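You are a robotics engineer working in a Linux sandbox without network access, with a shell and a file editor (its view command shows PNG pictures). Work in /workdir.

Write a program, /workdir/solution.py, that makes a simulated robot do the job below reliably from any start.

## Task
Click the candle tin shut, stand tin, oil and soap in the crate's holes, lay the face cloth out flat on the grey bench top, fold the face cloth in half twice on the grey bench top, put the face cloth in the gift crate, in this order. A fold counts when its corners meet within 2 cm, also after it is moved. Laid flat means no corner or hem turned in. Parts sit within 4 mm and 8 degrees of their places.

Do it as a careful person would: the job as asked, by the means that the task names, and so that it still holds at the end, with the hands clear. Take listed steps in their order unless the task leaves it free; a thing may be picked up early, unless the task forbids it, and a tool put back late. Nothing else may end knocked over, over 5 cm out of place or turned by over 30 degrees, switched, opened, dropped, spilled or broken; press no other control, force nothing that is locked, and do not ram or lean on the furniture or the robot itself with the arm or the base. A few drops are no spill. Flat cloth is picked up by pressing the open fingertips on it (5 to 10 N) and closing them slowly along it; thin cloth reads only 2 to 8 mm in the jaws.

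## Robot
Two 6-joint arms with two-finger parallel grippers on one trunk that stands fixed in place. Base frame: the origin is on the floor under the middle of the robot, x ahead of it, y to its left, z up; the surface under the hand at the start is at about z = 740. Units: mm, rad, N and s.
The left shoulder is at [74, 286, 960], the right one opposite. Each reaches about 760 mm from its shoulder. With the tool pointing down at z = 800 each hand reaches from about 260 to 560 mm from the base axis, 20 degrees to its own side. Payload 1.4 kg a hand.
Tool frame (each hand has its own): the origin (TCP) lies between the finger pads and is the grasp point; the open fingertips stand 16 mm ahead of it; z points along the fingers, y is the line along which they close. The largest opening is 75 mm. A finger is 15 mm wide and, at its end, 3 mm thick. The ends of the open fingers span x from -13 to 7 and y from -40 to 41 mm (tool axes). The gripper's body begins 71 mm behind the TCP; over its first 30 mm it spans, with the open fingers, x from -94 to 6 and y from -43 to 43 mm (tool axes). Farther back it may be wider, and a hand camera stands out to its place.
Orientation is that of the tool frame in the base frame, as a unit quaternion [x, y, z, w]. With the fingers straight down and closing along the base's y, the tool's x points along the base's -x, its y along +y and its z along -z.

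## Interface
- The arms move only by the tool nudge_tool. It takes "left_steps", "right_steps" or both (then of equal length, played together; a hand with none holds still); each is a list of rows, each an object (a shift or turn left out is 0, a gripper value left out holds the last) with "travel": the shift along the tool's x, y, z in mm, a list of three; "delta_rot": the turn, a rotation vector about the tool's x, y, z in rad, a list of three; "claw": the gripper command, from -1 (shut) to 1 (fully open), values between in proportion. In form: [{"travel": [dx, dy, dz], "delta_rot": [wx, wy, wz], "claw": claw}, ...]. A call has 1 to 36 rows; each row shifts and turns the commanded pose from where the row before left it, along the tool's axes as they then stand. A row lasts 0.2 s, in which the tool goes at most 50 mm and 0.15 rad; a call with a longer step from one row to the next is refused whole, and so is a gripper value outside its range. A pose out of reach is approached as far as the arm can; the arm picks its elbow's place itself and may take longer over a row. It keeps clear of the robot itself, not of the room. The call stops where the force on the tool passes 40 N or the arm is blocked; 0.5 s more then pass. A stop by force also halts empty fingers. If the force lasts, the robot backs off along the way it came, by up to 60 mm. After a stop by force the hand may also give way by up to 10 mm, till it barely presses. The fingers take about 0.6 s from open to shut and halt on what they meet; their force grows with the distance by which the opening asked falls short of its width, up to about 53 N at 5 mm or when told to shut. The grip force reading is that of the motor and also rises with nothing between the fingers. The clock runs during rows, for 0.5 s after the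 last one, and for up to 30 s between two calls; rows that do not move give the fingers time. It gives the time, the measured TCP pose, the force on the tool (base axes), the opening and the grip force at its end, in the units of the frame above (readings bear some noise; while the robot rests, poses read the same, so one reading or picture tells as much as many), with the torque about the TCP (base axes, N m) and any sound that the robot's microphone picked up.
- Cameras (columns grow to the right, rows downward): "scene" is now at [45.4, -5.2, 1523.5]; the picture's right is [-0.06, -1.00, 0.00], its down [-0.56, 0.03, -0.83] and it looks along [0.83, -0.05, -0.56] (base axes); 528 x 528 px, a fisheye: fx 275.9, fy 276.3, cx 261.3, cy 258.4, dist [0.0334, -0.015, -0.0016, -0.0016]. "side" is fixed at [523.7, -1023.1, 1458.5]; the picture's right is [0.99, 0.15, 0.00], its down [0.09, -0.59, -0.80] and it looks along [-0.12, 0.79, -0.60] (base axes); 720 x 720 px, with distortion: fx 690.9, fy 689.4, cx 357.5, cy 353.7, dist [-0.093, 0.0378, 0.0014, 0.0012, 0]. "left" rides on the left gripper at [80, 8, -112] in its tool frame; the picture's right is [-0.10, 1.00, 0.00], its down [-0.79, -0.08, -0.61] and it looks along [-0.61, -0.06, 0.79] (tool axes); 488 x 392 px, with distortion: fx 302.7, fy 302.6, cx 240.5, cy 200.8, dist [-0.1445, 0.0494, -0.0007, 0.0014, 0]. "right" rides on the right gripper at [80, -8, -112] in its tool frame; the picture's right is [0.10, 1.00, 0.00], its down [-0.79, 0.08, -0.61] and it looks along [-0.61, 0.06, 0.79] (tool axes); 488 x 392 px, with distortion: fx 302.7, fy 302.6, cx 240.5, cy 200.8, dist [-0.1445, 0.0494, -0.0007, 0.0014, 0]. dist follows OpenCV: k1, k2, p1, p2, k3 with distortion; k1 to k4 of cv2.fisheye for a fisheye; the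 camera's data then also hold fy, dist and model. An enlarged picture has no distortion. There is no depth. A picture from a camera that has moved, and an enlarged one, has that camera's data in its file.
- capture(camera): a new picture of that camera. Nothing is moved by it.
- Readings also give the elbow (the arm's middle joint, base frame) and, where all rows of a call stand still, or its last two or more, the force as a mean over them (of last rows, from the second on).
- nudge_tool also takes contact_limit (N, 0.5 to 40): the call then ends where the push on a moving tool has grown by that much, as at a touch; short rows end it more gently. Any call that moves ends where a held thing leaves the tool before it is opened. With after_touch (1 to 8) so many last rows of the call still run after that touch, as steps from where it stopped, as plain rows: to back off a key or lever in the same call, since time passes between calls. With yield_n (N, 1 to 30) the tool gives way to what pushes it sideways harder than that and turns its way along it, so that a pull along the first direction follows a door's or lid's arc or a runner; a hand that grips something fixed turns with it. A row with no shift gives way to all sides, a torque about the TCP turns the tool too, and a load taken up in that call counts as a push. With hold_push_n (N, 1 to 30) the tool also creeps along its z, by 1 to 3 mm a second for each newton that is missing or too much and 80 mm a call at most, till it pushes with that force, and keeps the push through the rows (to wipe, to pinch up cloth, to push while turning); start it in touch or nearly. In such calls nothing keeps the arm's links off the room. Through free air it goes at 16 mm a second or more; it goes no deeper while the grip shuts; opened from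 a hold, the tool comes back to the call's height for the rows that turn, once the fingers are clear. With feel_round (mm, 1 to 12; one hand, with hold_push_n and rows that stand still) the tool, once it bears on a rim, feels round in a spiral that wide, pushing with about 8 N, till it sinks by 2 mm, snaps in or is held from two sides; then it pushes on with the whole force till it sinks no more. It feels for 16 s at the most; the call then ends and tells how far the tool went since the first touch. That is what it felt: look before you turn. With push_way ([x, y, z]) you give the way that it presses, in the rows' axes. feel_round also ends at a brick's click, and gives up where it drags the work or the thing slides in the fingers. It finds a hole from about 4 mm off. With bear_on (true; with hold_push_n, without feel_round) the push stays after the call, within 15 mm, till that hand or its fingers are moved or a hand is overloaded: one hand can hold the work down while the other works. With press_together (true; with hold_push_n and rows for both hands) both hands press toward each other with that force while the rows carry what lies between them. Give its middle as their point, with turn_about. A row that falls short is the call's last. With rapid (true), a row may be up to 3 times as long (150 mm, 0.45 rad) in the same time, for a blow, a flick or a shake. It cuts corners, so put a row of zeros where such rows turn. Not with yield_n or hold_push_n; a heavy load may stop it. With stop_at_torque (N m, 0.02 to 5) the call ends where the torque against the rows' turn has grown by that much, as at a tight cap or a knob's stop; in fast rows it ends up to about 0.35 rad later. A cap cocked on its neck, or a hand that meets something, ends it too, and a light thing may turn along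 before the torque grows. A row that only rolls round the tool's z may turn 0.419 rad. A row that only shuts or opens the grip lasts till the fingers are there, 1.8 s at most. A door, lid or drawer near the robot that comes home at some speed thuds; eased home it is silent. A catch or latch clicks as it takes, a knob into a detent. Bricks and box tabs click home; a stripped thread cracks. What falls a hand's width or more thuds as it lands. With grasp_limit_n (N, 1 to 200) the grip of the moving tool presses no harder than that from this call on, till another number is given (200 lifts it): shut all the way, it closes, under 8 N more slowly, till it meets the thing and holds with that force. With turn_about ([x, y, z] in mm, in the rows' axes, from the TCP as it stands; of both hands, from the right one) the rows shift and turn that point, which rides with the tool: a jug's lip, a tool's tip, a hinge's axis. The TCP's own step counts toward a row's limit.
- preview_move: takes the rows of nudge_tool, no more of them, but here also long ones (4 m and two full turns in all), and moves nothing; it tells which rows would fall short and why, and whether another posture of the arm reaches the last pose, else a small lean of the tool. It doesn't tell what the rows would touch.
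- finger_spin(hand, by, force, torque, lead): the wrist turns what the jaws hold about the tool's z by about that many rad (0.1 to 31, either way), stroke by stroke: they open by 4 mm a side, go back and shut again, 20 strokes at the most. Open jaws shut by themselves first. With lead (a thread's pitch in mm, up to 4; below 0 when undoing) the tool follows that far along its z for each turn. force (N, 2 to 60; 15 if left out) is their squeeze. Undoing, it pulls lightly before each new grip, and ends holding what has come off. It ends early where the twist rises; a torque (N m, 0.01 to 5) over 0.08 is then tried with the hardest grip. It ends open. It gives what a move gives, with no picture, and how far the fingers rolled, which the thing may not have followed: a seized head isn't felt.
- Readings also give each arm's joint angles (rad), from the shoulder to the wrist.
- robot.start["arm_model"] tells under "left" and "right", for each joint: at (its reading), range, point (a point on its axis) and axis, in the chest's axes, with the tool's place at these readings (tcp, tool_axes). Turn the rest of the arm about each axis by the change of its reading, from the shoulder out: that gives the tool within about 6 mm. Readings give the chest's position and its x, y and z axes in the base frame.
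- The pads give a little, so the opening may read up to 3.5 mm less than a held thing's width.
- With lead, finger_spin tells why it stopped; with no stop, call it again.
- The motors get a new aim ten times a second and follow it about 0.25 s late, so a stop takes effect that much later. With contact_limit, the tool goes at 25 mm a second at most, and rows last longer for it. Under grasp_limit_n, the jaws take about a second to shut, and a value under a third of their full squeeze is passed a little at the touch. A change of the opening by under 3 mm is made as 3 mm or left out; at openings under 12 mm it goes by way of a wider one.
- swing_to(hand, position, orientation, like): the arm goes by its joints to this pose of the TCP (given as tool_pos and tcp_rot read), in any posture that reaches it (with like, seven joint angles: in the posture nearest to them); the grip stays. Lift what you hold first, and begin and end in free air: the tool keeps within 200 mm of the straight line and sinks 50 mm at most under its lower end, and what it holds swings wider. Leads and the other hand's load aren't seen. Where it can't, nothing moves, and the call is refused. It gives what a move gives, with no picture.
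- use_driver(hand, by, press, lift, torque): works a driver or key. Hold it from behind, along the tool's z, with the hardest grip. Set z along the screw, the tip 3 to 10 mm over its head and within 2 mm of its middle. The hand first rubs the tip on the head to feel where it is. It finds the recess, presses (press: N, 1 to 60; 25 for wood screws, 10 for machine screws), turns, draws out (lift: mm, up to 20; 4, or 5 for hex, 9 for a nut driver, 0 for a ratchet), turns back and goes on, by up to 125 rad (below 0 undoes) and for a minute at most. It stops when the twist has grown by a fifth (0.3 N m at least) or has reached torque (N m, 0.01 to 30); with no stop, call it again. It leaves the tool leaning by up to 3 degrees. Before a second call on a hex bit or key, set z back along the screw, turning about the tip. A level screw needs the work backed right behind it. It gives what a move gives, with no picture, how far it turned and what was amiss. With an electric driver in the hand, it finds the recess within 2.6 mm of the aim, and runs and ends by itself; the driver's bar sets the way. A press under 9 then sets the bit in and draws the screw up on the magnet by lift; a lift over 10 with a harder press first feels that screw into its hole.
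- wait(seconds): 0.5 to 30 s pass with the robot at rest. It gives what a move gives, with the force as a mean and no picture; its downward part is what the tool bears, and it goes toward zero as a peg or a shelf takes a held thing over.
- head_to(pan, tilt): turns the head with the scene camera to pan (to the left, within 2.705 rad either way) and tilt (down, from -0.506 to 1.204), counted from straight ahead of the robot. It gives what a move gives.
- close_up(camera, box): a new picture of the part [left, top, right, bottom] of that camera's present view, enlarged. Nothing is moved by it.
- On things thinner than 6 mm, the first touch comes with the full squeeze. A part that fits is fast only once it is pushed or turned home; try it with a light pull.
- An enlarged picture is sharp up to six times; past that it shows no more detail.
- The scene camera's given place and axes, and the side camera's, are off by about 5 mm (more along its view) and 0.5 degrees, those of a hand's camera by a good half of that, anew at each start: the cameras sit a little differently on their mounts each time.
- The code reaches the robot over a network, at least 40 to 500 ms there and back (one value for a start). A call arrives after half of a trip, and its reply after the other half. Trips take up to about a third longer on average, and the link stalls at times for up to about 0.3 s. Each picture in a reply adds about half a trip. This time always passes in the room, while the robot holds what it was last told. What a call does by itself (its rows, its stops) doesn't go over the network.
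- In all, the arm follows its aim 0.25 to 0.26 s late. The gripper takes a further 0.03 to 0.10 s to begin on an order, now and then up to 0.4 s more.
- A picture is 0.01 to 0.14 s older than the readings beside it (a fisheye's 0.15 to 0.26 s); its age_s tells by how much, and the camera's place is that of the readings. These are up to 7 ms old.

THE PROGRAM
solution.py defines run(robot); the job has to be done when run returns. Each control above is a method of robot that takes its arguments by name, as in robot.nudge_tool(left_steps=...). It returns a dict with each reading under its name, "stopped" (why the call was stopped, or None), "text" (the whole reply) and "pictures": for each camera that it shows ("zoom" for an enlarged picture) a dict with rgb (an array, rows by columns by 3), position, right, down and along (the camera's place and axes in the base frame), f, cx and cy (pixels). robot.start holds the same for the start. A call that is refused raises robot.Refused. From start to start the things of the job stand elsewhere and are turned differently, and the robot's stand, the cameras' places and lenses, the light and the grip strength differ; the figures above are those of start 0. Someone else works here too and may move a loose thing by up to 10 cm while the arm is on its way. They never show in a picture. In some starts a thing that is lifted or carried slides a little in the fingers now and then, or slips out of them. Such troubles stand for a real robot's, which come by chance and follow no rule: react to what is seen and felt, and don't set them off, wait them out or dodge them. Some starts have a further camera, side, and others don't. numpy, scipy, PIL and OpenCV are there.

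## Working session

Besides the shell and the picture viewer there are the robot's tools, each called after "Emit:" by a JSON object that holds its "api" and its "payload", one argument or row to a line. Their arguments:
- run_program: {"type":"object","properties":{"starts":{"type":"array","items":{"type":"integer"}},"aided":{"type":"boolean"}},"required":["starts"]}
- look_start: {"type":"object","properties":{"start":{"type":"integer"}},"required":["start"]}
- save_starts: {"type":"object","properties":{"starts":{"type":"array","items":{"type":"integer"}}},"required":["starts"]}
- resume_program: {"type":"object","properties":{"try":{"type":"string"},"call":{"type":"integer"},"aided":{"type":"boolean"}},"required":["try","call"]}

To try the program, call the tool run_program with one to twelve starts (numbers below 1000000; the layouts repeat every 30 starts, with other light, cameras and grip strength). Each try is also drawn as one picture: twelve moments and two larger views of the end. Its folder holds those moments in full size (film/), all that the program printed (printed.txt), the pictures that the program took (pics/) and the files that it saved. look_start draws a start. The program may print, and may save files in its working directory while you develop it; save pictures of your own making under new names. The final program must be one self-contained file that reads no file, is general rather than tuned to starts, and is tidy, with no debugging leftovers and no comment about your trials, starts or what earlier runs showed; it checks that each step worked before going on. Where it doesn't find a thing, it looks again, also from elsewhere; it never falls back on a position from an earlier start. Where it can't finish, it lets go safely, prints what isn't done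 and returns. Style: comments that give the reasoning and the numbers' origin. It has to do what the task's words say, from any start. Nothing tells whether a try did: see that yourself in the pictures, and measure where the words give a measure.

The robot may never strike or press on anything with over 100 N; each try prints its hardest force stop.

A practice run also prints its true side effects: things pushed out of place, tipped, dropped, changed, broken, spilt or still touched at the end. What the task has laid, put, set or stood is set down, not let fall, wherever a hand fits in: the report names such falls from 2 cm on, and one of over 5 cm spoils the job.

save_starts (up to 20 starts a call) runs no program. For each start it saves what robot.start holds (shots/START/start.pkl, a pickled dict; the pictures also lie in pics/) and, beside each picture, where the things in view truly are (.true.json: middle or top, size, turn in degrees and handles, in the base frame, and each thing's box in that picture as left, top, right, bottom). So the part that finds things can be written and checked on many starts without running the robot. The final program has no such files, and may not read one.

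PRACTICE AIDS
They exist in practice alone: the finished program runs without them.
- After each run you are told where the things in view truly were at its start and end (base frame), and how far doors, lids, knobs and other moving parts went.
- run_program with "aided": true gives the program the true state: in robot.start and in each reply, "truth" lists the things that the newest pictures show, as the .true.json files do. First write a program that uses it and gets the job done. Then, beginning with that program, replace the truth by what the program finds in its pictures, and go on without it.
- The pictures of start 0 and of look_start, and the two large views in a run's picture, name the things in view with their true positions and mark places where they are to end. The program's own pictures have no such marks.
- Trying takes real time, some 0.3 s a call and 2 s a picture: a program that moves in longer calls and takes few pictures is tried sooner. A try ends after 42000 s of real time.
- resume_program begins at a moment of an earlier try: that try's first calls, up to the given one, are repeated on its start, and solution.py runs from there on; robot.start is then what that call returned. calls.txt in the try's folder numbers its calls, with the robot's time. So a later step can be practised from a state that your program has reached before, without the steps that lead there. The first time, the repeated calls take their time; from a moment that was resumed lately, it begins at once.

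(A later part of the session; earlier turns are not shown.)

View /workdir/dev/m1.png

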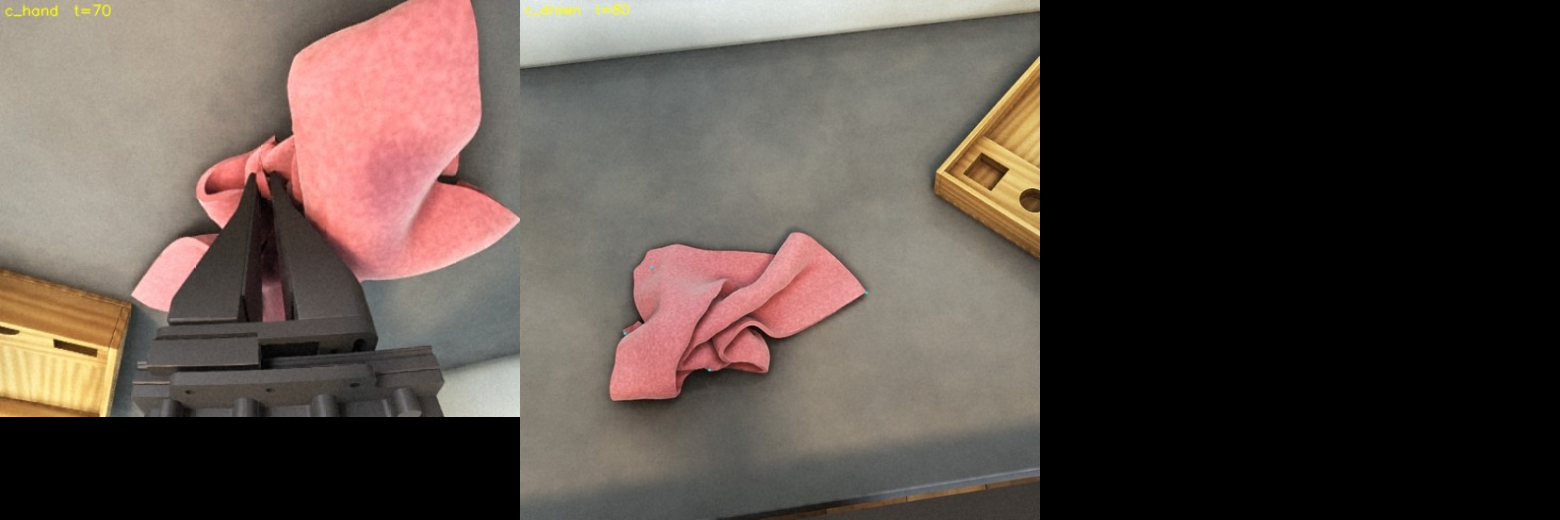

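```bash
cd /workdir && ls && wc -l src/*.py dev/*.py
```

```text
dev
pics
runs
shots
solution.py
src
start0
   242 src/10_geometry.py
    92 src/15_things.py
   281 src/20_camera.py
   249 src/30_robot.py
   181 src/40_survey.py
    84 dev/base0.py
    20 dev/build.py
    36 dev/c0.py
    11 dev/c1.py
    22 dev/c2.py
    58 dev/debug.py
     9 dev/dm.py
    23 dev/e1.py
    30 dev/e2.py
     8 dev/e3.py
    16 dev/e4.py
    83 dev/fit0.py
    18 dev/fit1.py
    27 dev/fit2.py
    43 dev/kin0.py
     9 dev/mont.py
    44 dev/shape.py
  1142 dev/sol.py
    11 dev/summ.py
     7 dev/t_ik.py
    11 dev/util.py
  2757 total
```

```bash
cd /workdir && cat src/10_geometry.py src/15_things.py
```

```text
from collections import namedtuple
from functools import cached_property

import cv2
import numpy as np
from numpy.linalg import inv
from scipy.ndimage import gaussian_filter1d
from scipy.optimize import least_squares
from scipy.spatial.transform import Rotation

# Units are mm, rad and N. Poses are 4 x 4 matrices in the base frame.
TABLE = 740.0                       # the bench top's height, from the task
UP = np.array([0.0, 0.0, 1.0])


class Trouble(Exception):
    """A step that did not work; the caller may look again and retry."""


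# ---------------------------------------------------------------- geometry

def turn(axis, angle):
    """Rotation matrices about x (0), y (1) or z (2), for any array of angles."""
    angle = np.asarray(angle, float)
    i, j = (axis + 1) % 3, (axis + 2) % 3
    R = np.zeros(angle.shape + (3, 3))
    R[..., axis, axis] = 1
    R[..., i, i] = R[..., j, j] = np.cos(angle)
    R[..., j, i] = np.sin(angle)
    R[..., i, j] = -np.sin(angle)
    return R


def pose(p, R=np.eye(3)):
    p = np.asarray(p, float)
    T = np.zeros(np.broadcast_shapes(p.shape[:-1], R.shape[:-2]) + (4, 4))
    T[..., :3, :3], T[..., :3, 3], T[..., 3, 3] = R, p, 1
    return T


def standing(xy, yaw=0.0, z=TABLE):
    """The pose of an upright thing whose foot is at xy."""
    return pose([xy[0], xy[1], z], turn(2, yaw))


def shifted(T, by):
    return pose(T[..., :3, 3] + by, T[..., :3, :3])


def apply(T, points):
    return np.asarray(points, float) @ np.swapaxes(T[..., :3, :3], -1, -2) + (
        T[..., None, :3, 3] if T.ndim > 2 else T[:3, 3])


def rotvec(R):
    return Rotation.from_matrix(R).as_rotvec()


def rotmat(v):
    return Rotation.from_rotvec(v).as_matrix()


def wrap(angle, period=2 * np.pi):
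    return (angle + period / 2) % period - period / 2


def unit(v):
    return v / (np.linalg.norm(v, axis=-1, keepdims=True) + 1e-12)


def norm(v):
    return np.linalg.norm(v, axis=-1)


def bearing(v):
    return np.arctan2(v[..., 1], v[..., 0])


def heading(angle):
    return np.stack([np.cos(angle), np.sin(angle)], -1)


def cross2(a, b):
    return a[..., 0] * b[..., 1] - a[..., 1] * b[..., 0]


def at_height(xy, z):
    xy = np.asarray(xy, float)[..., :2]
    return np.concatenate([xy, np.broadcast_to(z, xy.shape[:-1])[..., None]], -1)


def yaw_of(T):
    return bearing(T[..., :2, 0])


def lean_of(T):
    """The angle between a thing's own z and the vertical."""
    return np.arccos(np.clip(T[2, 2], -1, 1))


FINGERS_DOWN = np.diag([-1.0, 1.0, -1.0])


def tool(azimuth, tilt=0.0, lean=0.0):
    """A hand's orientation: fingers down, camera behind and looking towards `azimuth`; then the
    fingertips swung forward by `tilt` (the jaws stay level) and to the left by `lean`."""
    return turn(2, azimuth) @ turn(1, -np.asarray(tilt)) @ turn(0, lean) @ FINGERS_DOWN


def tool_angles(R):
    M = R @ FINGERS_DOWN
    return np.array([np.arctan2(M[1, 0], M[0, 0]), np.arcsin(M[2, 0]), np.arctan2(M[2, 1], M[2, 2])])


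# -------------------------------------------------------------- kinematics
# Link sizes and joint ranges are those of robot.start["arm_model"], taken at the posture with the
# upper arm upright and the fingers down. `side` is +1 for the left arm and -1 for the right.
UPPER_ARM = 264.0
FOREARM = np.array([245.0, 0.0, 60.0])
WRIST_DROP = 74.0                           # from the wrist's pitch axis to its centre
WRIST_TO_TCP = np.array([-44.0, 0.0, -166.3])
# The elbow is straight at 0.24 rad; stopping at 0.42 keeps away from that singularity.
JOINT_RANGE = np.array([[-2.583, 3.019], [-1.536, 2.059], [0.42, 3.054],
                        [-1.536, 1.536], [0.035, 3.107], [-2.059, 2.059]])


def arm_base(side):
    return np.array([60.0, 300.0 * side, 960.0])


def forward(side, q):
    """The poses of shoulder, elbow, forearm's end and TCP at the joint angles q."""
    q = np.moveaxis(np.asarray(q, float), -1, 0)
    base = pose(arm_base(side), turn(2, -side * q[0]))
    shoulder = base @ pose([20, 0, 0], turn(1, q[1]))
    elbow = shoulder @ pose([0, 0, UPPER_ARM], turn(1, q[2] - np.pi / 2))
    wrist = elbow @ pose(FOREARM, turn(1, q[3] - np.pi / 2))
    flange = wrist @ pose([0, 0, -WRIST_DROP], turn(0, side * (q[4] - np.pi / 2)) @ turn(2, side * q[5]))
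    return shoulder, elbow, wrist, flange @ pose(WRIST_TO_TCP, FINGERS_DOWN)


def inverse(side, T):
    """Joint angles for TCP poses, elbow up. Out of reach, the elbow's angle leaves its range."""
    R = T[..., :3, :3] @ FINGERS_DOWN
    centre = T[..., :3, 3] - R @ WRIST_TO_TCP - arm_base(side)
    swing = bearing(centre)
    M = turn(2, -swing) @ R
    pitch = np.arctan2(M[..., 0, 2], M[..., 2, 2])
    out = norm(centre[..., :2]) - 20 + WRIST_DROP * np.sin(pitch)
    up = centre[..., 2] + WRIST_DROP * np.cos(pitch)
    a, b, wanted = UPPER_ARM, norm(FOREARM), np.hypot(out, up)
    d = np.clip(wanted, 20, a + b - 1e-6)
    q1 = np.pi / 2 - np.arctan2(up, out) - np.arccos((a * a + d * d - b * b) / (2 * a * d))
    q2 = np.pi + np.arctan2(FOREARM[2], FOREARM[0]) - np.arccos((a * a + b * b - d * d) / (2 * a * b))
    return np.stack([-side * swing, q1, q2 - np.maximum(wanted - d, 0) / 100, pitch - q1 - q2 + np.pi,
                     np.pi / 2 + side * np.arcsin(np.clip(-M[..., 1, 2], -1, 1)),
                     side * np.arctan2(M[..., 1, 0], M[..., 1, 1])], -1)


# ------------------------------------------------------------------ shapes
# The gripper in its tool frame: the task's figures, with the finger's taper read off a side view.
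# A finger's front edge is at x = 6; by height z, where its back edge lies and how thick it is.
FINGER_Z = np.array([-66.0, -56.0, -44.0, -32.0, -10.0, 16.0])
FINGER_BACK = np.array([-94.0, -94.0, -62.0, -48.0, -28.0, -6.0])
FINGER_THICK = np.array([25.0, 25.0, 21.0, 16.0, 7.0, 3.0])
FINGERTIP = 16.0
WIDE_OPEN = 75.0


def hand_spheres(side, opening):
    """Spheres (x, y, z, radius) that cover the hand, in the tool frame."""
    rows = []
    for z in (14.5, 7, -2, -12, -22, -33, -45, -56):
        back, thick = np.interp(z, FINGER_Z, FINGER_BACK), np.interp(z, FINGER_Z, FINGER_THICK)
        r = thick / 2
        for x in np.linspace(6 - r, back + r, max(2, int((6 - back) / max(thick, 7)) + 1)):
            rows += [(x, s * (opening / 2 + r), z, r) for s in (-1, 1)]
    rows += [(x, y, -77, 14) for x in (-6, -31, -56, -82) for y in (-31, -10, 10, 31)]
    rows += [(-44, 0, z, 31) for z in (-105, -135, -165)] + [(-80, 0, -98, 18)]
    rows += [(x, 6 * side, -119, 8) for x in (0, 20, 40, 60)] + [(84, 8 * side, -118, 19)]
    return np.array(rows)


def hand_hulls(opening):
    """The corners of convex pieces that cover the hand, in the tool frame."""
    hulls = [[(x, y, z) for x in (6, -94) for y in (-45, 45) for z in (-68, -101)]]
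    for side in (-1, 1):
        slices = [[(x, side * (opening / 2 + y), z) for x in (6, back) for y in (0, thick)]
                  for z, back, thick in zip(FINGER_Z, FINGER_BACK, FINGER_THICK)]
        hulls += [a + b for a, b in zip(slices, slices[1:])]
    return np.array(hulls, float)


def moved_spheres(T, spheres):
    centres = apply(T, spheres[:, :3])
    return np.concatenate([centres, np.broadcast_to(spheres[:, 3:], centres.shape[:-1] + (1,))], -1)


def link_spheres(side, T):
    """Spheres that cover the upper arm (the first four), the forearm and the wrist's motors."""
    shoulder, elbow, wrist, _ = forward(side, inverse(side, T))
    upper = np.array([(0, 0, z, 40) for z in (60, 130, 200, 264)], float)
    fore = np.array([(x, 0, 55, 42) for x in (30, 85, 140, 195, 245)], float)
    motors = np.array([(20, 0, -30, 42), (60, 0, -74, 38), (80, 0, -74, 36)], float)
    return np.concatenate([moved_spheres(shoulder, upper), moved_spheres(elbow, fore),
                           moved_spheres(wrist, motors)], -2)


def solid(T, x=(0, 0), y=(0, 0), z=(0, 0), radius=0.0):
    """An upright box with rounded sides, given by its extents in the frame T; with extents of
    zero in x and y it is a cylinder."""
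    centre = apply(T, [np.mean(x), np.mean(y), 0])
    return np.array([centre[0], centre[1], yaw_of(T), (x[1] - x[0]) / 2, (y[1] - y[0]) / 2, radius,
                     centre[2] + z[0], centre[2] + z[1]])


def distance(points, solids):
    """From each point to the nearest of the solids; below zero inside one."""
    nearest = np.full(points.shape[:-1], 1e4)
    for x, y, yaw, half_x, half_y, radius, low, high in solids:
        dx, dy, c, s = points[..., 0] - x, points[..., 1] - y, np.cos(yaw), np.sin(yaw)
        a, b = abs(c * dx + s * dy) - half_x, abs(c * dy - s * dx) - half_y
        a = np.hypot(np.maximum(a, 0), np.maximum(b, 0)) + np.minimum(np.maximum(a, b), 0) - radius
        b = np.maximum(low - points[..., 2], points[..., 2] - high)
        nearest = np.minimum(nearest, np.hypot(np.maximum(a, 0), np.maximum(b, 0))
                             + np.minimum(np.maximum(a, b), 0))
    return nearest


def gap(spheres, solids):
    return (distance(spheres[..., :3], solids) - spheres[..., 3]).min(-1)


def gap_between(a, b):
    """The least gap between two sets of spheres."""
    d2 = (a[..., :, None, :3] - b[..., None, :, :3]) ** 2
    return (np.sqrt(d2.sum(-1)) - a[..., :, None, 3] - b[..., None, :, 3]).min((-1, -2))


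# The robot's own shoulder plate and mast, measured in its head camera's picture.
OWN_BODY = [solid(np.eye(4), (-65, 162), (-402, 402), (850, 895)),
            solid(pose([-30, 0, 0]), z=(895, 1500), radius=30)]


# ------------------------------------------------------------------ things

def ring(radius, z, at=(0, 0), n=48):
    return at_height(at + radius * heading(np.arange(n) * 2 * np.pi / n), z)


def rectangle(half_x, half_y, z, at=(0, 0)):
    return at_height(at + np.array([(-1, -1), (1, -1), (1, 1), (-1, 1)]) * (half_x, half_y), z)


def rounded_cube(size, r):
    grid = np.stack(np.meshgrid(*[(0, 0.4, 1)] * 3), -1).reshape(-1, 3)[1:]
    corner = size / 2 - r + r * unit(grid)
    return np.vstack([corner * (a, b, c) for a in (-1, 1) for b in (-1, 1) for c in (-1, 1)]) + UP * size / 2


def along_loop(corners, spacing):
    """Evenly spaced points on a closed polygon, and its direction at each."""
    sides = np.roll(corners, -1, 0) - corners
    ends = np.cumsum(norm(sides))
    n = max(int(ends[-1] / spacing), 8)
    at = (np.arange(n) + 0.5) * ends[-1] / n
    i = np.searchsorted(ends, at)
    return corners[i] + sides[i] - unit(sides[i]) * (ends[i] - at)[:, None], unit(sides[i])


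class Thing:
    """A rigid thing; its frame is at the middle of its foot. `hulls` are its convex pieces, which
    make its outline in a picture, and `lines` the closed edges that may show within that outline."""

    def __init__(self, name, colour, hulls, lines=(), square=False):
        self.name, self.colour, self.hulls, self.lines, self.square = name, colour, hulls, lines, square
        corners = np.vstack(hulls)
        self.radius, self.height = corners[:, 0].max(), corners[:, 2].max()
        self.middle = UP * self.height / 2

    def bodies(self, T):
        return [apply(T, hull) for hull in self.hulls]

    def solids(self, T):
        r = self.radius
        if self.square:
            return [solid(T, (-r, r), (-r, r), (0, self.height))]
        if lean_of(T) > 0.6:
            return [solid(standing(T[:2, 3], bearing(T[:2, 2]), T[2, 3]), (0, self.height), (-r, r), (-r, r))]
        return [solid(T, z=(0, self.height), radius=r)]

    def spheres(self):
        reach = self.radius * (1.3 if self.square else 1.0) - 3
        centres = np.vstack([ring(reach, z, n=12) for z in (3, self.height / 2, self.height - 3)])
        return np.c_[centres, np.full(len(centres), 3.0)]


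class Crate(Thing):
    """The crate's x points from the cloth's bay to the block with the holes."""
    X, Y, RIM, WALL, FLOOR = 142.0, 102.0, 40.0, 6.0, 5.0
    BLOCK_X, BLOCK_TOP = 60.0, 22.0

    def __init__(self):
        x, y, w, top = self.X, self.Y, self.WALL, self.BLOCK_TOP
        block = rectangle((x - w - self.BLOCK_X) / 2, y - w, top, ((x - w + self.BLOCK_X) / 2, 0))
        lines = [rectangle(x, y, self.RIM), rectangle(x - w, y - w, self.RIM), block,
                 ring(27.75, top, HOLES["tin"]), ring(14.75, top, HOLES["oil"]),
                 rectangle(17.8, 17.8, top, HOLES["soap"])]
        super().__init__("crate", "wood", [np.vstack([rectangle(x, y, 0), lines[0]])], lines)

    def solids(self, T):
        x, y, w, high = self.X, self.Y, self.WALL, (0, self.RIM)
        return [solid(T, (-x, x), (-y, y), (0, self.FLOOR)),
                solid(T, (self.BLOCK_X, x), (-y, y), (0, self.BLOCK_TOP)),
                solid(T, (-x, w - x), (-y, y), high), solid(T, (x - w, x), (-y, y), high),
                solid(T, (-x, x), (-y, w - y), high), solid(T, (-x, x), (y - w, y), high)]


# All sizes, and the holes' places in the crate's frame, were measured in enlarged pictures.
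# The holes leave 0.75 mm all round each thing.
HOLES = {"tin": np.array([98.0, 60.0]), "oil": np.array([98.0, -7.0]), "soap": np.array([98.0, -66.0])}
CRATE = Crate()
BAY = np.array([(CRATE.BLOCK_X - CRATE.X + CRATE.WALL) / 2, 0.0, CRATE.FLOOR])
LID_SEAT = 40.0                     # the height of the lid's rim on the shut tin
TIN_BODY = np.vstack([ring(26.1, 0), ring(26.85, 0.8), ring(26.85, 40.3)])
LID_SKIN = np.vstack([ring(27.7, 0), ring(27.7, 12.1), ring(26.8, 13.0)])
LID = Thing("lid", "copper", [LID_SKIN])
OPEN_TIN = Thing("open tin", "copper", [TIN_BODY, np.vstack([ring(25, 40), ring(25, 50)])], [ring(25, 50)])
TIN = Thing("tin", "copper", [TIN_BODY, LID_SKIN + UP * LID_SEAT])
OIL = Thing("oil", "blue", [np.vstack([ring(12.9, 0), ring(13.9, 1), ring(13.9, 51.5), ring(11.4, 56.5)]),
                            np.vstack([ring(9.8, 62), ring(9.8, 75.2), ring(9, 76)])])
SOAP = Thing("soap", "green", [rounded_cube(34, 2.1)], square=True)
BENCH = np.array([265.0, 540.0])    # half its depth and length; its frame's x points to the wall
BENCH_TOP = Thing("bench", "grey", [rectangle(*BENCH, 0)])
```

```bash
cd /workdir && cat src/20_camera.py
```

```text
# ----------------------------------------------------------------- cameras
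# Hue range (degrees) and least strength of each colour, in log-chroma about the bench's grey:
# that takes out the cameras' casts and the shading.
COLOURS = {"pink": (-25, 12, 0.2), "copper": (14, 44, 0.3), "wood": (30, 56, 0.25),
           "dark copper": (14, 31, 0.4), "green": (58, 125, 0.16), "blue": (-165, -110, 0.3)}


def camera_pose(picture):
    return pose(picture["position"], np.array([picture["right"], picture["down"], picture["along"]], float).T)


def depth_in(mask):
    """Each pixel's distance from the outside of a mask."""
    return cv2.distanceTransform(mask.astype(np.uint8), cv2.DIST_L2, 5)


def grown(mask, pixels):
    return depth_in(~mask) <= pixels


def blobs(mask):
    """The connected parts of a mask as (area, centre, label), largest first, and the labels' image."""
    n, labels, stats, centres = cv2.connectedComponentsWithStats(mask.astype(np.uint8))
    return sorted([(stats[i, 4], centres[i], i) for i in range(1, n)], key=lambda b: -b[0]), labels


def painted(outlines, shape):
    mask = np.zeros(shape, np.uint8)
    for corners in outlines:
        hull = cv2.convexHull(np.clip(corners, -2e4, 2e4).astype(np.float32))
        cv2.fillConvexPoly(mask, np.round(hull * 8).astype(np.int32), 1, shift=3)
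    return mask > 0


class View:
    """A picture with the true pose T of its camera, whose axes are right, down and along.
    `screens` are convex bodies, each given by its corners, that hide what lies behind them."""

    def __init__(self, picture, T, bench=None, screens=()):
        self.rgb = np.asarray(picture["rgb"], np.float32)
        self.shape, self.size = self.rgb.shape[:2], np.array(self.rgb.shape[1::-1])
        self.focal = np.array([picture["f"], picture.get("fy", picture["f"])], float)
        self.centre = np.array([picture["cx"], picture["cy"]]) - 0.5       # from a pixel's corner to its middle
        self.fisheye = picture.get("model") == "fisheye"
        k = np.asarray(picture.get("dist", np.zeros(5)), float)
        self.radial = np.r_[k[[3, 2, 1, 0]] if self.fisheye else k[[4, 1, 0]], 1]
        self.tangential = np.zeros(2) if self.fisheye else k[[3, 2]]
        self.T, self.bench, self.screens = T, bench, list(screens)

    @property
    def eye(self):
        return self.T[:3, 3]

    def distort(self, xy):
        r2 = np.minimum((xy ** 2).sum(-1, keepdims=True), 2.5)      # the polynomial holds only so far out
        return xy * (np.polyval(self.radial, r2) + 2 * (xy @ self.tangential)[..., None]) + self.tangential * r2

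    def pixels(self, points):
        local = (np.asarray(points, float) - self.eye) @ self.T[:3, :3]
        if self.fisheye:
            xy = unit(local[..., :2]) * np.arctan2(norm(local[..., :2]), local[..., 2])[..., None]
        else:
            xy = local[..., :2] / np.maximum(local[..., 2:], 1.0)
        return self.distort(xy) * self.focal + self.centre

    def rays(self, pixels):
        seen = (np.asarray(pixels, float) - self.centre) / self.focal
        xy = seen.copy()
        for _ in range(8):
            xy += seen - self.distort(xy)
        local = at_height(unit(xy) * np.sin(norm(xy))[..., None], np.cos(norm(xy))) if self.fisheye \
            else unit(at_height(xy, 1.0))
        return local @ self.T[:3, :3].T

    def on_level(self, pixels, z):
        rays = self.rays(pixels)
        return self.eye + rays * (z - self.eye[2]) / np.minimum(rays[..., 2:], -1e-2)

    def scale(self, point):
        """Pixels per mm at a point."""
        return min(norm(self.pixels(point + self.T[:3, 0]) - self.pixels(point)), self.focal[0] / 50)

    def box(self, point, half):
        """The part of the picture, of the picture's own shape, with `half` mm to both sides of a point."""
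        reach = min(half * self.scale(point) / self.size[0], 0.49) * self.size
        centre = np.clip(self.pixels(point), reach + 1, self.size - reach - 1)
        return np.r_[centre - reach, centre + reach]

    def within(self, pixels, margin=3):
        return ((pixels >= margin) & (pixels <= self.size - 1 - margin)).all(-1)

    def sample(self, image, pixels):
        grid = pixels.reshape(-1, pixels.shape[-2], 2).astype(np.float32)
        values = cv2.remap(np.asarray(image, np.float32), grid[..., 0], grid[..., 1], cv2.INTER_LINEAR,
                           borderMode=cv2.BORDER_REPLICATE)
        return values.reshape(pixels.shape[:-1] + image.shape[2:])

    def silhouette(self, bodies):
        return painted([self.pixels(corners) for corners in bodies], self.shape)

    def over_bench(self, margin):
        """The mask of the pixels that look at the bench top, widened by `margin` mm."""
        if self.bench is None:
            return np.ones(self.shape, bool)
        n = self.size // 4
        grid = np.stack(np.meshgrid(np.arange(n[0]), np.arange(n[1])), -1) * 4 + 1.5
        beyond = (abs(apply(inv(self.bench), self.on_level(grid, TABLE))[..., :2]) - BENCH).max(-1)
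        return cv2.resize(beyond.astype(np.float32), tuple(self.size)) < margin

    @cached_property
    def screened(self):
        return grown(self.silhouette(self.screens), 4)

    @cached_property
    def tones(self):
        """Hue, strength of colour and lightness, each against the bench's grey."""
        smooth = cv2.GaussianBlur(self.rgb, (0, 0), 0.8)
        r, g, b = np.moveaxis(np.log(smooth + 8), -1, 0)
        chroma, light = np.dstack([r - (g + b) / 2, 0.866 * (g - b)]), smooth.mean(2)
        dull = (norm(chroma) < 0.25) & (light > 50) & (light < 175)
        top = dull & self.over_bench(-10) & ~self.screened
        dull = top if top.sum() > 1500 else dull
        if dull.any():
            chroma, light = chroma - np.median(chroma[dull], 0), light / np.median(light[dull])
        return np.degrees(bearing(chroma)), norm(chroma), light

    def mask(self, colour):
        hue, strength, light = self.tones
        if colour == "grey":
            found = (strength < 0.15) & (light > 0.6) & (light < 1.4)
        elif colour == "cream":
            found = (strength < 0.45) & (light > 1.5) & (hue > 20) & (hue < 130)
        else:
            low, high, least = COLOURS[colour]
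            found = (hue > low) & (hue < high) & (strength > least)
        return found & ~self.screened

    def hidden(self, points, solids):
        """Which points lie outside the picture, behind a screen or behind one of the solids."""
        pixels = self.pixels(points)
        steps = np.r_[2:100:3, 100:260:10][:, None, None]       # a crate's wall is 6 mm thick
        sight = points + np.minimum(steps, norm(self.eye - points)[:, None]) * unit(self.eye - points)
        return (~self.within(pixels) | (self.sample(self.screened, pixels) > 0)
                | (distance(sight, solids).min(0) < -0.3))


# ------------------------------------------------- finding things in a view

def slide(view, evidence, bodies, reach):
    """Slides the silhouette of `bodies` by up to `reach` pixels to where the evidence (+1 for the
    thing's colour, -1 for bare bench) fills it and ends round it. Gives the shift and the score."""
    outlines = [np.clip(view.pixels(corners), -400, 900) for corners in bodies]
    low, high = np.vstack(outlines).min(0), np.vstack(outlines).max(0)
    rim, reach = max(2, int(0.1 * (high - low).min())), int(reach) + 1
    low, high = low.astype(int) - rim - 1, high.astype(int) + rim + 2
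    inside = painted([o - low for o in outlines], tuple((high - low)[::-1]))
    template = np.float32((1.5 * inside - 0.5 * grown(inside, rim)) / max(inside.sum(), 1))
    window = cv2.warpAffine(evidence.astype(np.float32), np.c_[np.eye(2), reach - low],
                            tuple(high - low + 2 * reach))
    _, score, _, at = cv2.minMaxLoc(cv2.matchTemplate(window, template, cv2.TM_CCORR))
    return np.array(at, float) - reach, score


def slide_onto(view, evidence, thing, T, reach):
    """The pose, level with T and within about `reach` mm of it, that suits the evidence best."""
    score = 0.0
    for share in (1.0, 0.25):       # twice, since the silhouette changes with the place
        middle = apply(T, thing.middle)
        shift, score = slide(view, evidence, thing.bodies(T), min(share * reach * view.scale(middle), 150))
        T = shifted(T, view.on_level(view.pixels(middle) + shift, middle[2]) - middle)
    return T, score


def edges_of(view, thing, T):
    """Points on a thing's edges in its own frame, their directions, and which are on its outline.
    The outline runs so that the thing lies to its right in the picture."""
    spacing = max(1.2, 5 / view.scale(T[:3, 3]), thing.radius / 25)
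    hulls = []
    for hull in thing.hulls:
        pixels = view.pixels(apply(T, hull)) if not view.fisheye else apply(inv(view.T) @ T, hull)
        if view.fisheye:
            pixels = 300 * pixels[:, :2] / pixels[:, 2:]
        hulls.append(hull[cv2.convexHull(pixels.astype(np.float32), returnPoints=False)[:, 0]])
    outlines = [cv2.convexHull(view.pixels(apply(T, hull)).astype(np.float32)) for hull in hulls]
    pieces = []
    for k, corners in enumerate(hulls + list(thing.lines)):
        points, ways = along_loop(corners, spacing)
        keep = np.ones(len(points), bool)
        if k < len(hulls):
            for other in outlines[:k] + outlines[k + 1:]:
                keep &= [cv2.pointPolygonTest(other, tuple(map(float, p)), False) < 0
                         for p in view.pixels(apply(T, points))]
        pieces.append((points[keep], ways[keep], np.full(keep.sum(), k < len(hulls))))
    return [np.concatenate(column) for column in zip(*pieces)]


def edge_offsets(view, evidence, pixels, normals, outer, window):
    """How far along each normal the nearest strong edge lies, and how clear it is: where the
    evidence drops, or, without it, where the picture changes. On an outline the change of colour
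    counts for more than that of lightness, which shadows and the bench's edge have too."""
    image = view.rgb if evidence is None else 60 * evidence
    steps = np.arange(-3 * window - 2, 3 * window + 2.1, 0.5)
    sideways = normals[:, ::-1] * (1, -1)
    profiles = np.mean([view.sample(image, (pixels + s * sideways)[:, None] + steps[:, None] * normals[:, None])
                        for s in (-1.5, -0.5, 0.5, 1.5)], 0)
    slope = gaussian_filter1d(profiles, 1.5, axis=1, order=1)
    if evidence is None:
        strength = norm(slope - 0.75 * outer[:, None, None] * slope.mean(-1, keepdims=True)) / np.sqrt(3)
    else:
        strength = np.maximum(-slope, 0)
    weights = strength ** 3 * np.exp(-0.5 * (steps / window) ** 2) + 1e-9
    total = weights.sum(1)
    return weights @ steps / total, total / (total + 30)        # half weight at about 2 levels a step


# A pose, the share of the visible edge points that agree with it, and its covariance.
Fit = namedtuple("Fit", "T share covariance")


def fit_edges(view, thing, T, spread, solids=(), evidence=None, window=4.0):
    """Refines a pose until the thing's edges lie on those of the picture. `spread` tells how far
    it may shift along (mm) and turn about (rad) its own axes. The wide first rounds follow the
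    outline in `evidence`."""
    spread = np.maximum(np.asarray(spread, float), 1e-5)
    centre = pose(thing.middle)

    def moved(x):
        return T @ centre @ pose(x[..., :3], rotmat(x[..., 3:])) @ inv(centre)

    x = np.zeros(6)
    windows = [w for w in (20, 13, 8, 5, 4, 3, 2.5, 2, 1.5, 1.5, 1.2, 1, 1, 1) if w <= window]
    for w in windows:
        now, rough = moved(x), evidence is not None and w > 2.5
        points, ways, outer = edges_of(view, thing, now)
        own = thing.solids(now) if thing is CRATE else []
        keep = ~view.hidden(apply(now, points), list(solids) + own) & (outer | (not rough))
        if keep.sum() < 10:
            return Fit(now, 0.0, np.diag(spread ** 2))
        points, ways, outer = points[keep], ways[keep], outer[keep]
        pixels = view.pixels(apply(now, points))
        normals = unit(view.pixels(apply(now, points + 0.1 * ways)) - pixels)[:, ::-1] * (1, -1)
        offsets, clear = edge_offsets(view, evidence if rough else None, pixels, normals, outer, w)
        nudged = view.pixels(apply(moved(x + np.diag(spread) * 1e-3), points))
        J = ((nudged - pixels) * normals).sum(-1).T * 1e3
        step = np.zeros(6)
        for _ in range(5):
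            # Neighbouring points err alike, so each counts as if it were off by the window's width.
            weights = clear / (1 + ((offsets - J @ step) / (0.5 * w)) ** 2) / w ** 2
            doubt = inv((J.T * weights) @ J + np.eye(6))
            step = doubt @ ((J.T * weights) @ offsets - x / spread)
        x += step * spread
        share = np.mean(clear * (abs(offsets - J @ step) < 0.7))
    show(view, apply(moved(x), points), thing.name, share)  #D
    return Fit(moved(x), share, doubt * spread * spread[:, None])


def plan_view(view, image, centre, half, cell, z=TABLE):
    """An image as seen from straight above: rows run along x, columns along y."""
    steps = np.arange(-half, half + cell / 2, cell)
    grid = at_height(np.stack(np.meshgrid(steps, steps, indexing="ij"), -1) + centre[:2], z)
    pixels = view.pixels(grid)
    values = view.sample(image, pixels)
    return (values.T * view.within(pixels, 0).T).T, grid


def best_rectangle(scores, grid, half):
    """The pose of the rectangle with these half sizes that holds the most of a plan view's scores."""
    cell, middle = norm(grid[0, 1] - grid[0, 0]), (len(grid) - 1) / 2
    size = tuple(int(2 * h / cell) // 2 * 2 + 1 for h in half[::-1])
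    tries = []
    for yaw in np.radians(np.arange(-90, 90, 2.0)):
        R = turn(2, yaw)[:2, :2]
        back = np.c_[R.T, middle - R.T @ (middle, middle)]
        turned = cv2.warpAffine(scores.astype(np.float32), back, scores.shape,
                                flags=cv2.WARP_INVERSE_MAP | cv2.INTER_LINEAR)
        _, score, _, at = cv2.minMaxLoc(cv2.blur(turned, size, borderType=cv2.BORDER_CONSTANT))
        tries.append((score, yaw, grid.mean((0, 1))[:2] + R @ (np.array(at[::-1]) - middle) * cell))
    score, yaw, xy = max(tries, key=lambda t: t[0])
    return standing(xy, yaw), score
```

```bash
cd /workdir && cat src/30_robot.py
```

```text
# --------------------------------------------------------------- the robot
ROW_TRAVEL, ROW_TURN, CALL_ROWS = 44.0, 0.135, 36       # a little under a row's limits
CLEARANCE = 22.0                                        # kept from everything on the way


def slight(x):
    """The pose made of a small shift x[:3] and turn x[3:]."""
    return pose(x[..., :3], rotmat(x[..., 3:]))


def slightness(T):
    return np.concatenate([T[..., :3, 3], rotvec(T[..., :3, :3])], -1)


def between(A, B, n):
    """n poses in a straight line from A (left out) to B."""
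    s = np.arange(1, n + 1)[:, None] / n
    return pose(A[:3, 3] + s * (B - A)[:3, 3], A[:3, :3] @ rotmat(s * rotvec(A[:3, :3].T @ B[:3, :3])))


def rows_needed(A, B, step):
    return np.maximum(norm((B - A)[..., :3, 3]) / step,
                      norm(rotvec(np.swapaxes(A[..., :3, :3], -1, -2) @ B[..., :3, :3])) / ROW_TURN)


def claw_for(opening):
    return float(np.clip(2 * opening / WIDE_OPEN - 1, -1, 1))


class Arm:
    """What an arm's motors read and where it truly is. The two differ by `errors`: an offset of
    each joint (6), a shift of the arm's foot (3) and a shift and turn of its camera (6)."""

    def __init__(self, name, side, start):
        self.name, self.side, self.errors = name, side, np.zeros(15)
        self.note(start)
        self.given_mount = inv(self.read) @ camera_pose(start["pictures"][name])
        self.held, self.grip = None, None       # a thing in the fingers, and its pose in the tool frame

    def note(self, reply):
        self.read = pose(reply[self.name + "_tool_pos"], Rotation.from_quat(reply[self.name + "_tcp_rot"]).as_matrix())
        self.opening, self.force = reply[self.name + "_grip_width"], np.array(reply[self.name + "_force"])

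    def true(self, read, errors):
        return shifted(forward(self.side, inverse(self.side, read) + errors[:6])[-1], errors[6:9])

    def joints(self, T):
        """The readings at which the TCP is truly at T."""
        return inverse(self.side, shifted(T, -self.errors[6:9])) - self.errors[:6]

    def at_joints(self, q):
        return shifted(forward(self.side, q + self.errors[:6])[-1], self.errors[6:9])

    @property
    def T(self):
        return self.true(self.read, self.errors)

    @property
    def mount(self):
        return self.given_mount @ slight(self.errors[9:])

    @property
    def rest(self):
        """Beside the robot, where the arm hides nothing from the head camera."""
        way = 1.4 * self.side
        return pose(arm_base(self.side) + at_height(200 * heading(way), 40), tool(way, 0.1))

    def slack(self, T):
        """How far (rad) the joints stay from their stops at T; below zero it is out of reach."""
        q = self.joints(T)
        return np.minimum(q - JOINT_RANGE[:, 0], JOINT_RANGE[:, 1] - q).min(-1)

    def hand(self, opening=None):
        """Spheres that cover the hand and what it holds, in the tool frame."""
        spheres = hand_spheres(self.side, self.opening if opening is None else opening)
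        return np.vstack([spheres, moved_spheres(self.grip, self.held.spheres())]) if self.held else spheres

    def links(self, T):
        return link_spheres(self.side, shifted(T, -self.errors[6:9])) + np.r_[self.errors[6:9], 0]

    def body(self, T, opening=None):
        return np.concatenate([self.links(T), moved_spheres(T, self.hand(opening))], -2)


class Rig:
    """The robot, and what it knows of the room: the bench, and the places of the things on it."""

    def __init__(self, robot):
        self.robot = robot
        self.arms = [Arm("left", 1, robot.start), Arm("right", -1, robot.start)]
        self.head_error, self.head_picture = np.zeros(6), None
        self.bench, self.places, self.cloth = None, {}, []
        self.time, self.truth, self.start = 0.0, robot.start.get("truth"), robot.start  #D
        DEBUG["rig"] = self  #D

    def other(self, arm):
        return self.arms[arm is self.arms[0]]

    def note(self, reply):
        for arm in self.arms:
            arm.note(reply)
        self.time, self.reply = reply["time_s"], reply  #D
        return reply

    # Pictures

    def picture(self, camera, box=None):
        if box is None:
            reply = self.robot.capture(camera=camera)
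        else:
            reply = self.robot.close_up(camera=camera, box=[float(b) for b in box])
        self.truth = reply.get("truth")  #D
        return reply["pictures"][camera if box is None else "zoom"]

    def head_view(self, picture):
        return View(picture, camera_pose(picture) @ slight(self.head_error), self.bench)

    def overview(self):
        self.head_picture = self.picture("scene")
        return self.head_view(self.head_picture)

    def close_view(self, point, half):
        """The head camera's enlarged picture of `half` mm all round a point."""
        return self.head_view(self.picture("scene", self.head_view(self.head_picture).box(point, half)))

    def hand_view(self, arm, box=None):
        picture = self.picture(arm.name, box)
        arm.read = camera_pose(picture) @ inv(arm.given_mount)
        return View(picture, arm.T @ arm.mount, self.bench, [apply(arm.T, h) for h in hand_hulls(arm.opening)])

    # Room

    def furniture(self):
        """The bench, and the wall that stands right behind it."""
        x, y = BENCH
        return [solid(self.bench, (-x, x), (-y, y), (-60, 0)), solid(self.bench, (x, 900), (-2000, 2000), (-700, 900))]

    def things(self, but=()):
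        return [s for thing, T in self.places.items() if thing not in but for s in thing.solids(T)]

    def room(self, arm, T, opening=None, beside=None):
        """The least gap that an arm, with its TCP at T, keeps from the room, the robot's body and
        the other arm (whose TCP is at `beside`)."""
        body, other = arm.body(T, opening), self.other(arm)
        gaps = [gap(body, self.furniture() + self.things() + self.cloth), gap(body[..., 4:, :], OWN_BODY),
                gap_between(coarse_body(arm, T), coarse_body(other, other.T if beside is None else beside)) - 15,
                gap_between(body[..., :3, :], body[..., 12:, :])]
        return np.min(gaps, 0)

    # Motion

    def play(self, tracks, claws=None, **options):
        """Takes each hand through its true poses, one a row. Tells whether the robot stopped early."""
        steps = {}
        for arm, track in tracks.items():
            aims = np.concatenate([arm.read[None], forward(arm.side, arm.joints(np.asarray(track)))[-1]])
            moves = inv(aims[:-1]) @ aims[1:]
            steps[arm.name + "_steps"] = rows = [
                {"travel": m[:3, 3].tolist(), "delta_rot": rotvec(m[:3, :3]).tolist()} for m in moves]
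            for row, claw in zip(rows, [] if claws is None else claws):
                if claw is not None:
                    row["claw"] = float(claw)
        for first in range(0, len(rows), CALL_ROWS):
            reply = self.note(self.robot.nudge_tool(
                **{key: value[first:first + CALL_ROWS] for key, value in steps.items()}, **options))
            short = [key for key in reply if "out of reach" in key]
            if reply["stopped"] or short:
                log("   stop:", reply["stopped"], short)  #D
                return True
        return False

    def move(self, goals, step=ROW_TRAVEL, opening=None, rest=0, **options):
        """Takes each hand in straight lines through its goal or list of goals, `step` mm a row,
        and lets it rest for so many rows. Tells whether the robot stopped early."""
        ways = {arm: np.concatenate([arm.T[None], np.reshape(goal, (-1, 4, 4))]) for arm, goal in goals.items()}
        counts = np.ceil(np.max([rows_needed(w[:-1], w[1:], step) for w in ways.values()], 0) + 1e-6).astype(int)
        tracks = {arm: np.concatenate([between(A, B, n) for A, B, n in zip(w, w[1:], counts)] + [w[-1:]] * rest)
                  for arm, w in ways.items()}
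        return self.play(tracks, [None if opening is None else claw_for(opening)], **options)

    def still(self, arms, claws, **options):
        """Rows that only work the fingers, or push."""
        rows = [{} if claw is None else {"claw": float(claw)} for claw in claws]
        return self.note(self.robot.nudge_tool(**{arm.name + "_steps": rows for arm in arms}, **options))

    def route(self, arm, goal, opening, beside=None):
        """Joint angles that lead to a goal, clear of everything; the shortest of straight, raised
        and random ways. Near its ends a way may be as tight as they are."""
        ends = np.array([arm.T, goal])
        low, high = JOINT_RANGE.T
        q0, q1 = arm.joints(ends)
        rng = np.random.default_rng(0)

        def raised(T, up):
            return np.clip(arm.joints(shifted(T, UP * up)), low + 0.05, high - 0.05)

        ways = [[q0, raised(ends[0], a), raised(ends[1], b), q1] for a in (0, 40, 90, 150) for b in (0, 40, 90, 150)]
        for _ in range(150):
            a, b = raised(ends[0], rng.uniform(0, 90)), raised(ends[1], rng.uniform(0, 90))
            via = a + (b - a) * rng.uniform(0.2, 0.8) + rng.normal(0, 0.3, 6) - (0, 0.3, 0, 0, 0, 0)
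            ways.append([q0, a, np.clip(via, low + 0.05, high - 0.05), b, q1])
        tight = np.minimum(self.room(arm, ends, opening, beside), CLEARANCE) - 2
        for way in sorted(ways, key=lambda w: norm(np.diff(w, axis=0) * (3, 3, 2, 1, 1, 1)).sum()):
            fine = np.vstack([np.linspace(a, b, int(abs(b - a).max() / 0.02) + 2) for a, b in zip(way, way[1:])])
            T = arm.at_joints(fine[::2])
            wanted = (tight[:, None] + 0.3 * norm(T[:, :3, 3] - ends[:, None, :3, 3])).min(0)
            if (self.room(arm, T, opening, beside) >= np.minimum(wanted, CLEARANCE)).all():
                return fine
        raise Trouble(f"no clear way for the {arm.name} arm")

    def timed(self, arm, q, rows=0, step=ROW_TRAVEL):
        """One pose a row along joint angles, over at least so many rows."""
        T = arm.at_joints(q)
        gone = np.r_[0, np.cumsum(rows_needed(T[:-1], T[1:], step) + 1e-9)]
        at = np.linspace(0, gone[-1], max(rows, int(gone[-1]) + 1) + 1)[1:]
        return arm.at_joints(np.stack([np.interp(at, gone, column) for column in q.T], -1))

    def travel(self, goals, opening=None, step=ROW_TRAVEL):
        """Takes hands to their goals through free air: together where they keep apart, else in turn."""
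        goals = {arm: T for arm, T in goals.items() if rows_needed(arm.T, T, step) > 0.1 or opening is not None}
        width = {arm: max(arm.opening, opening or 0) for arm in goals}
        if len(goals) == 2:
            ways = {arm: self.route(arm, T, width[arm], self.other(arm).rest) for arm, T in goals.items()}
            rows = max(len(self.timed(arm, q, 0, step)) for arm, q in ways.items())
            batches = [{arm: self.timed(arm, q, rows, step) for arm, q in ways.items()}]
            apart = gap_between(*[coarse_body(arm, track) for arm, track in batches[0].items()])
            if apart.min() < min(CLEARANCE + 15, apart[0] - 2, apart[-1] - 2):
                self.travel({self.arms[0]: self.arms[0].rest}, None, step)
                for arm in self.arms[::-1]:
                    self.travel({arm: goals[arm]}, opening, step)
                return
        else:
            batches = [{arm: self.timed(arm, self.route(arm, T, width[arm]), 0, step)} for arm, T in goals.items()]
        for tracks in batches:
            if self.play(tracks, [None if opening is None else claw_for(opening)]):
                raise Trouble("an arm was stopped on its way")

    def park(self, *arms):
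        self.travel({arm: arm.rest for arm in arms or self.arms})


def coarse_body(arm, T):
    """A few large spheres round an arm, for the gap between the two arms."""
    hand = np.array([(-4, 0, -5, 22 + arm.opening / 2), (-18, 0, -55, 38 + arm.opening / 3),
                     (-66, 0, -60, 38 + arm.opening / 3), (-44, 0, -125, 42), (30, 6 * arm.side, -119, 22),
                     (80, 8 * arm.side, -118, 24)])
    return np.concatenate([arm.links(T), moved_spheres(T, hand)], -2)
```

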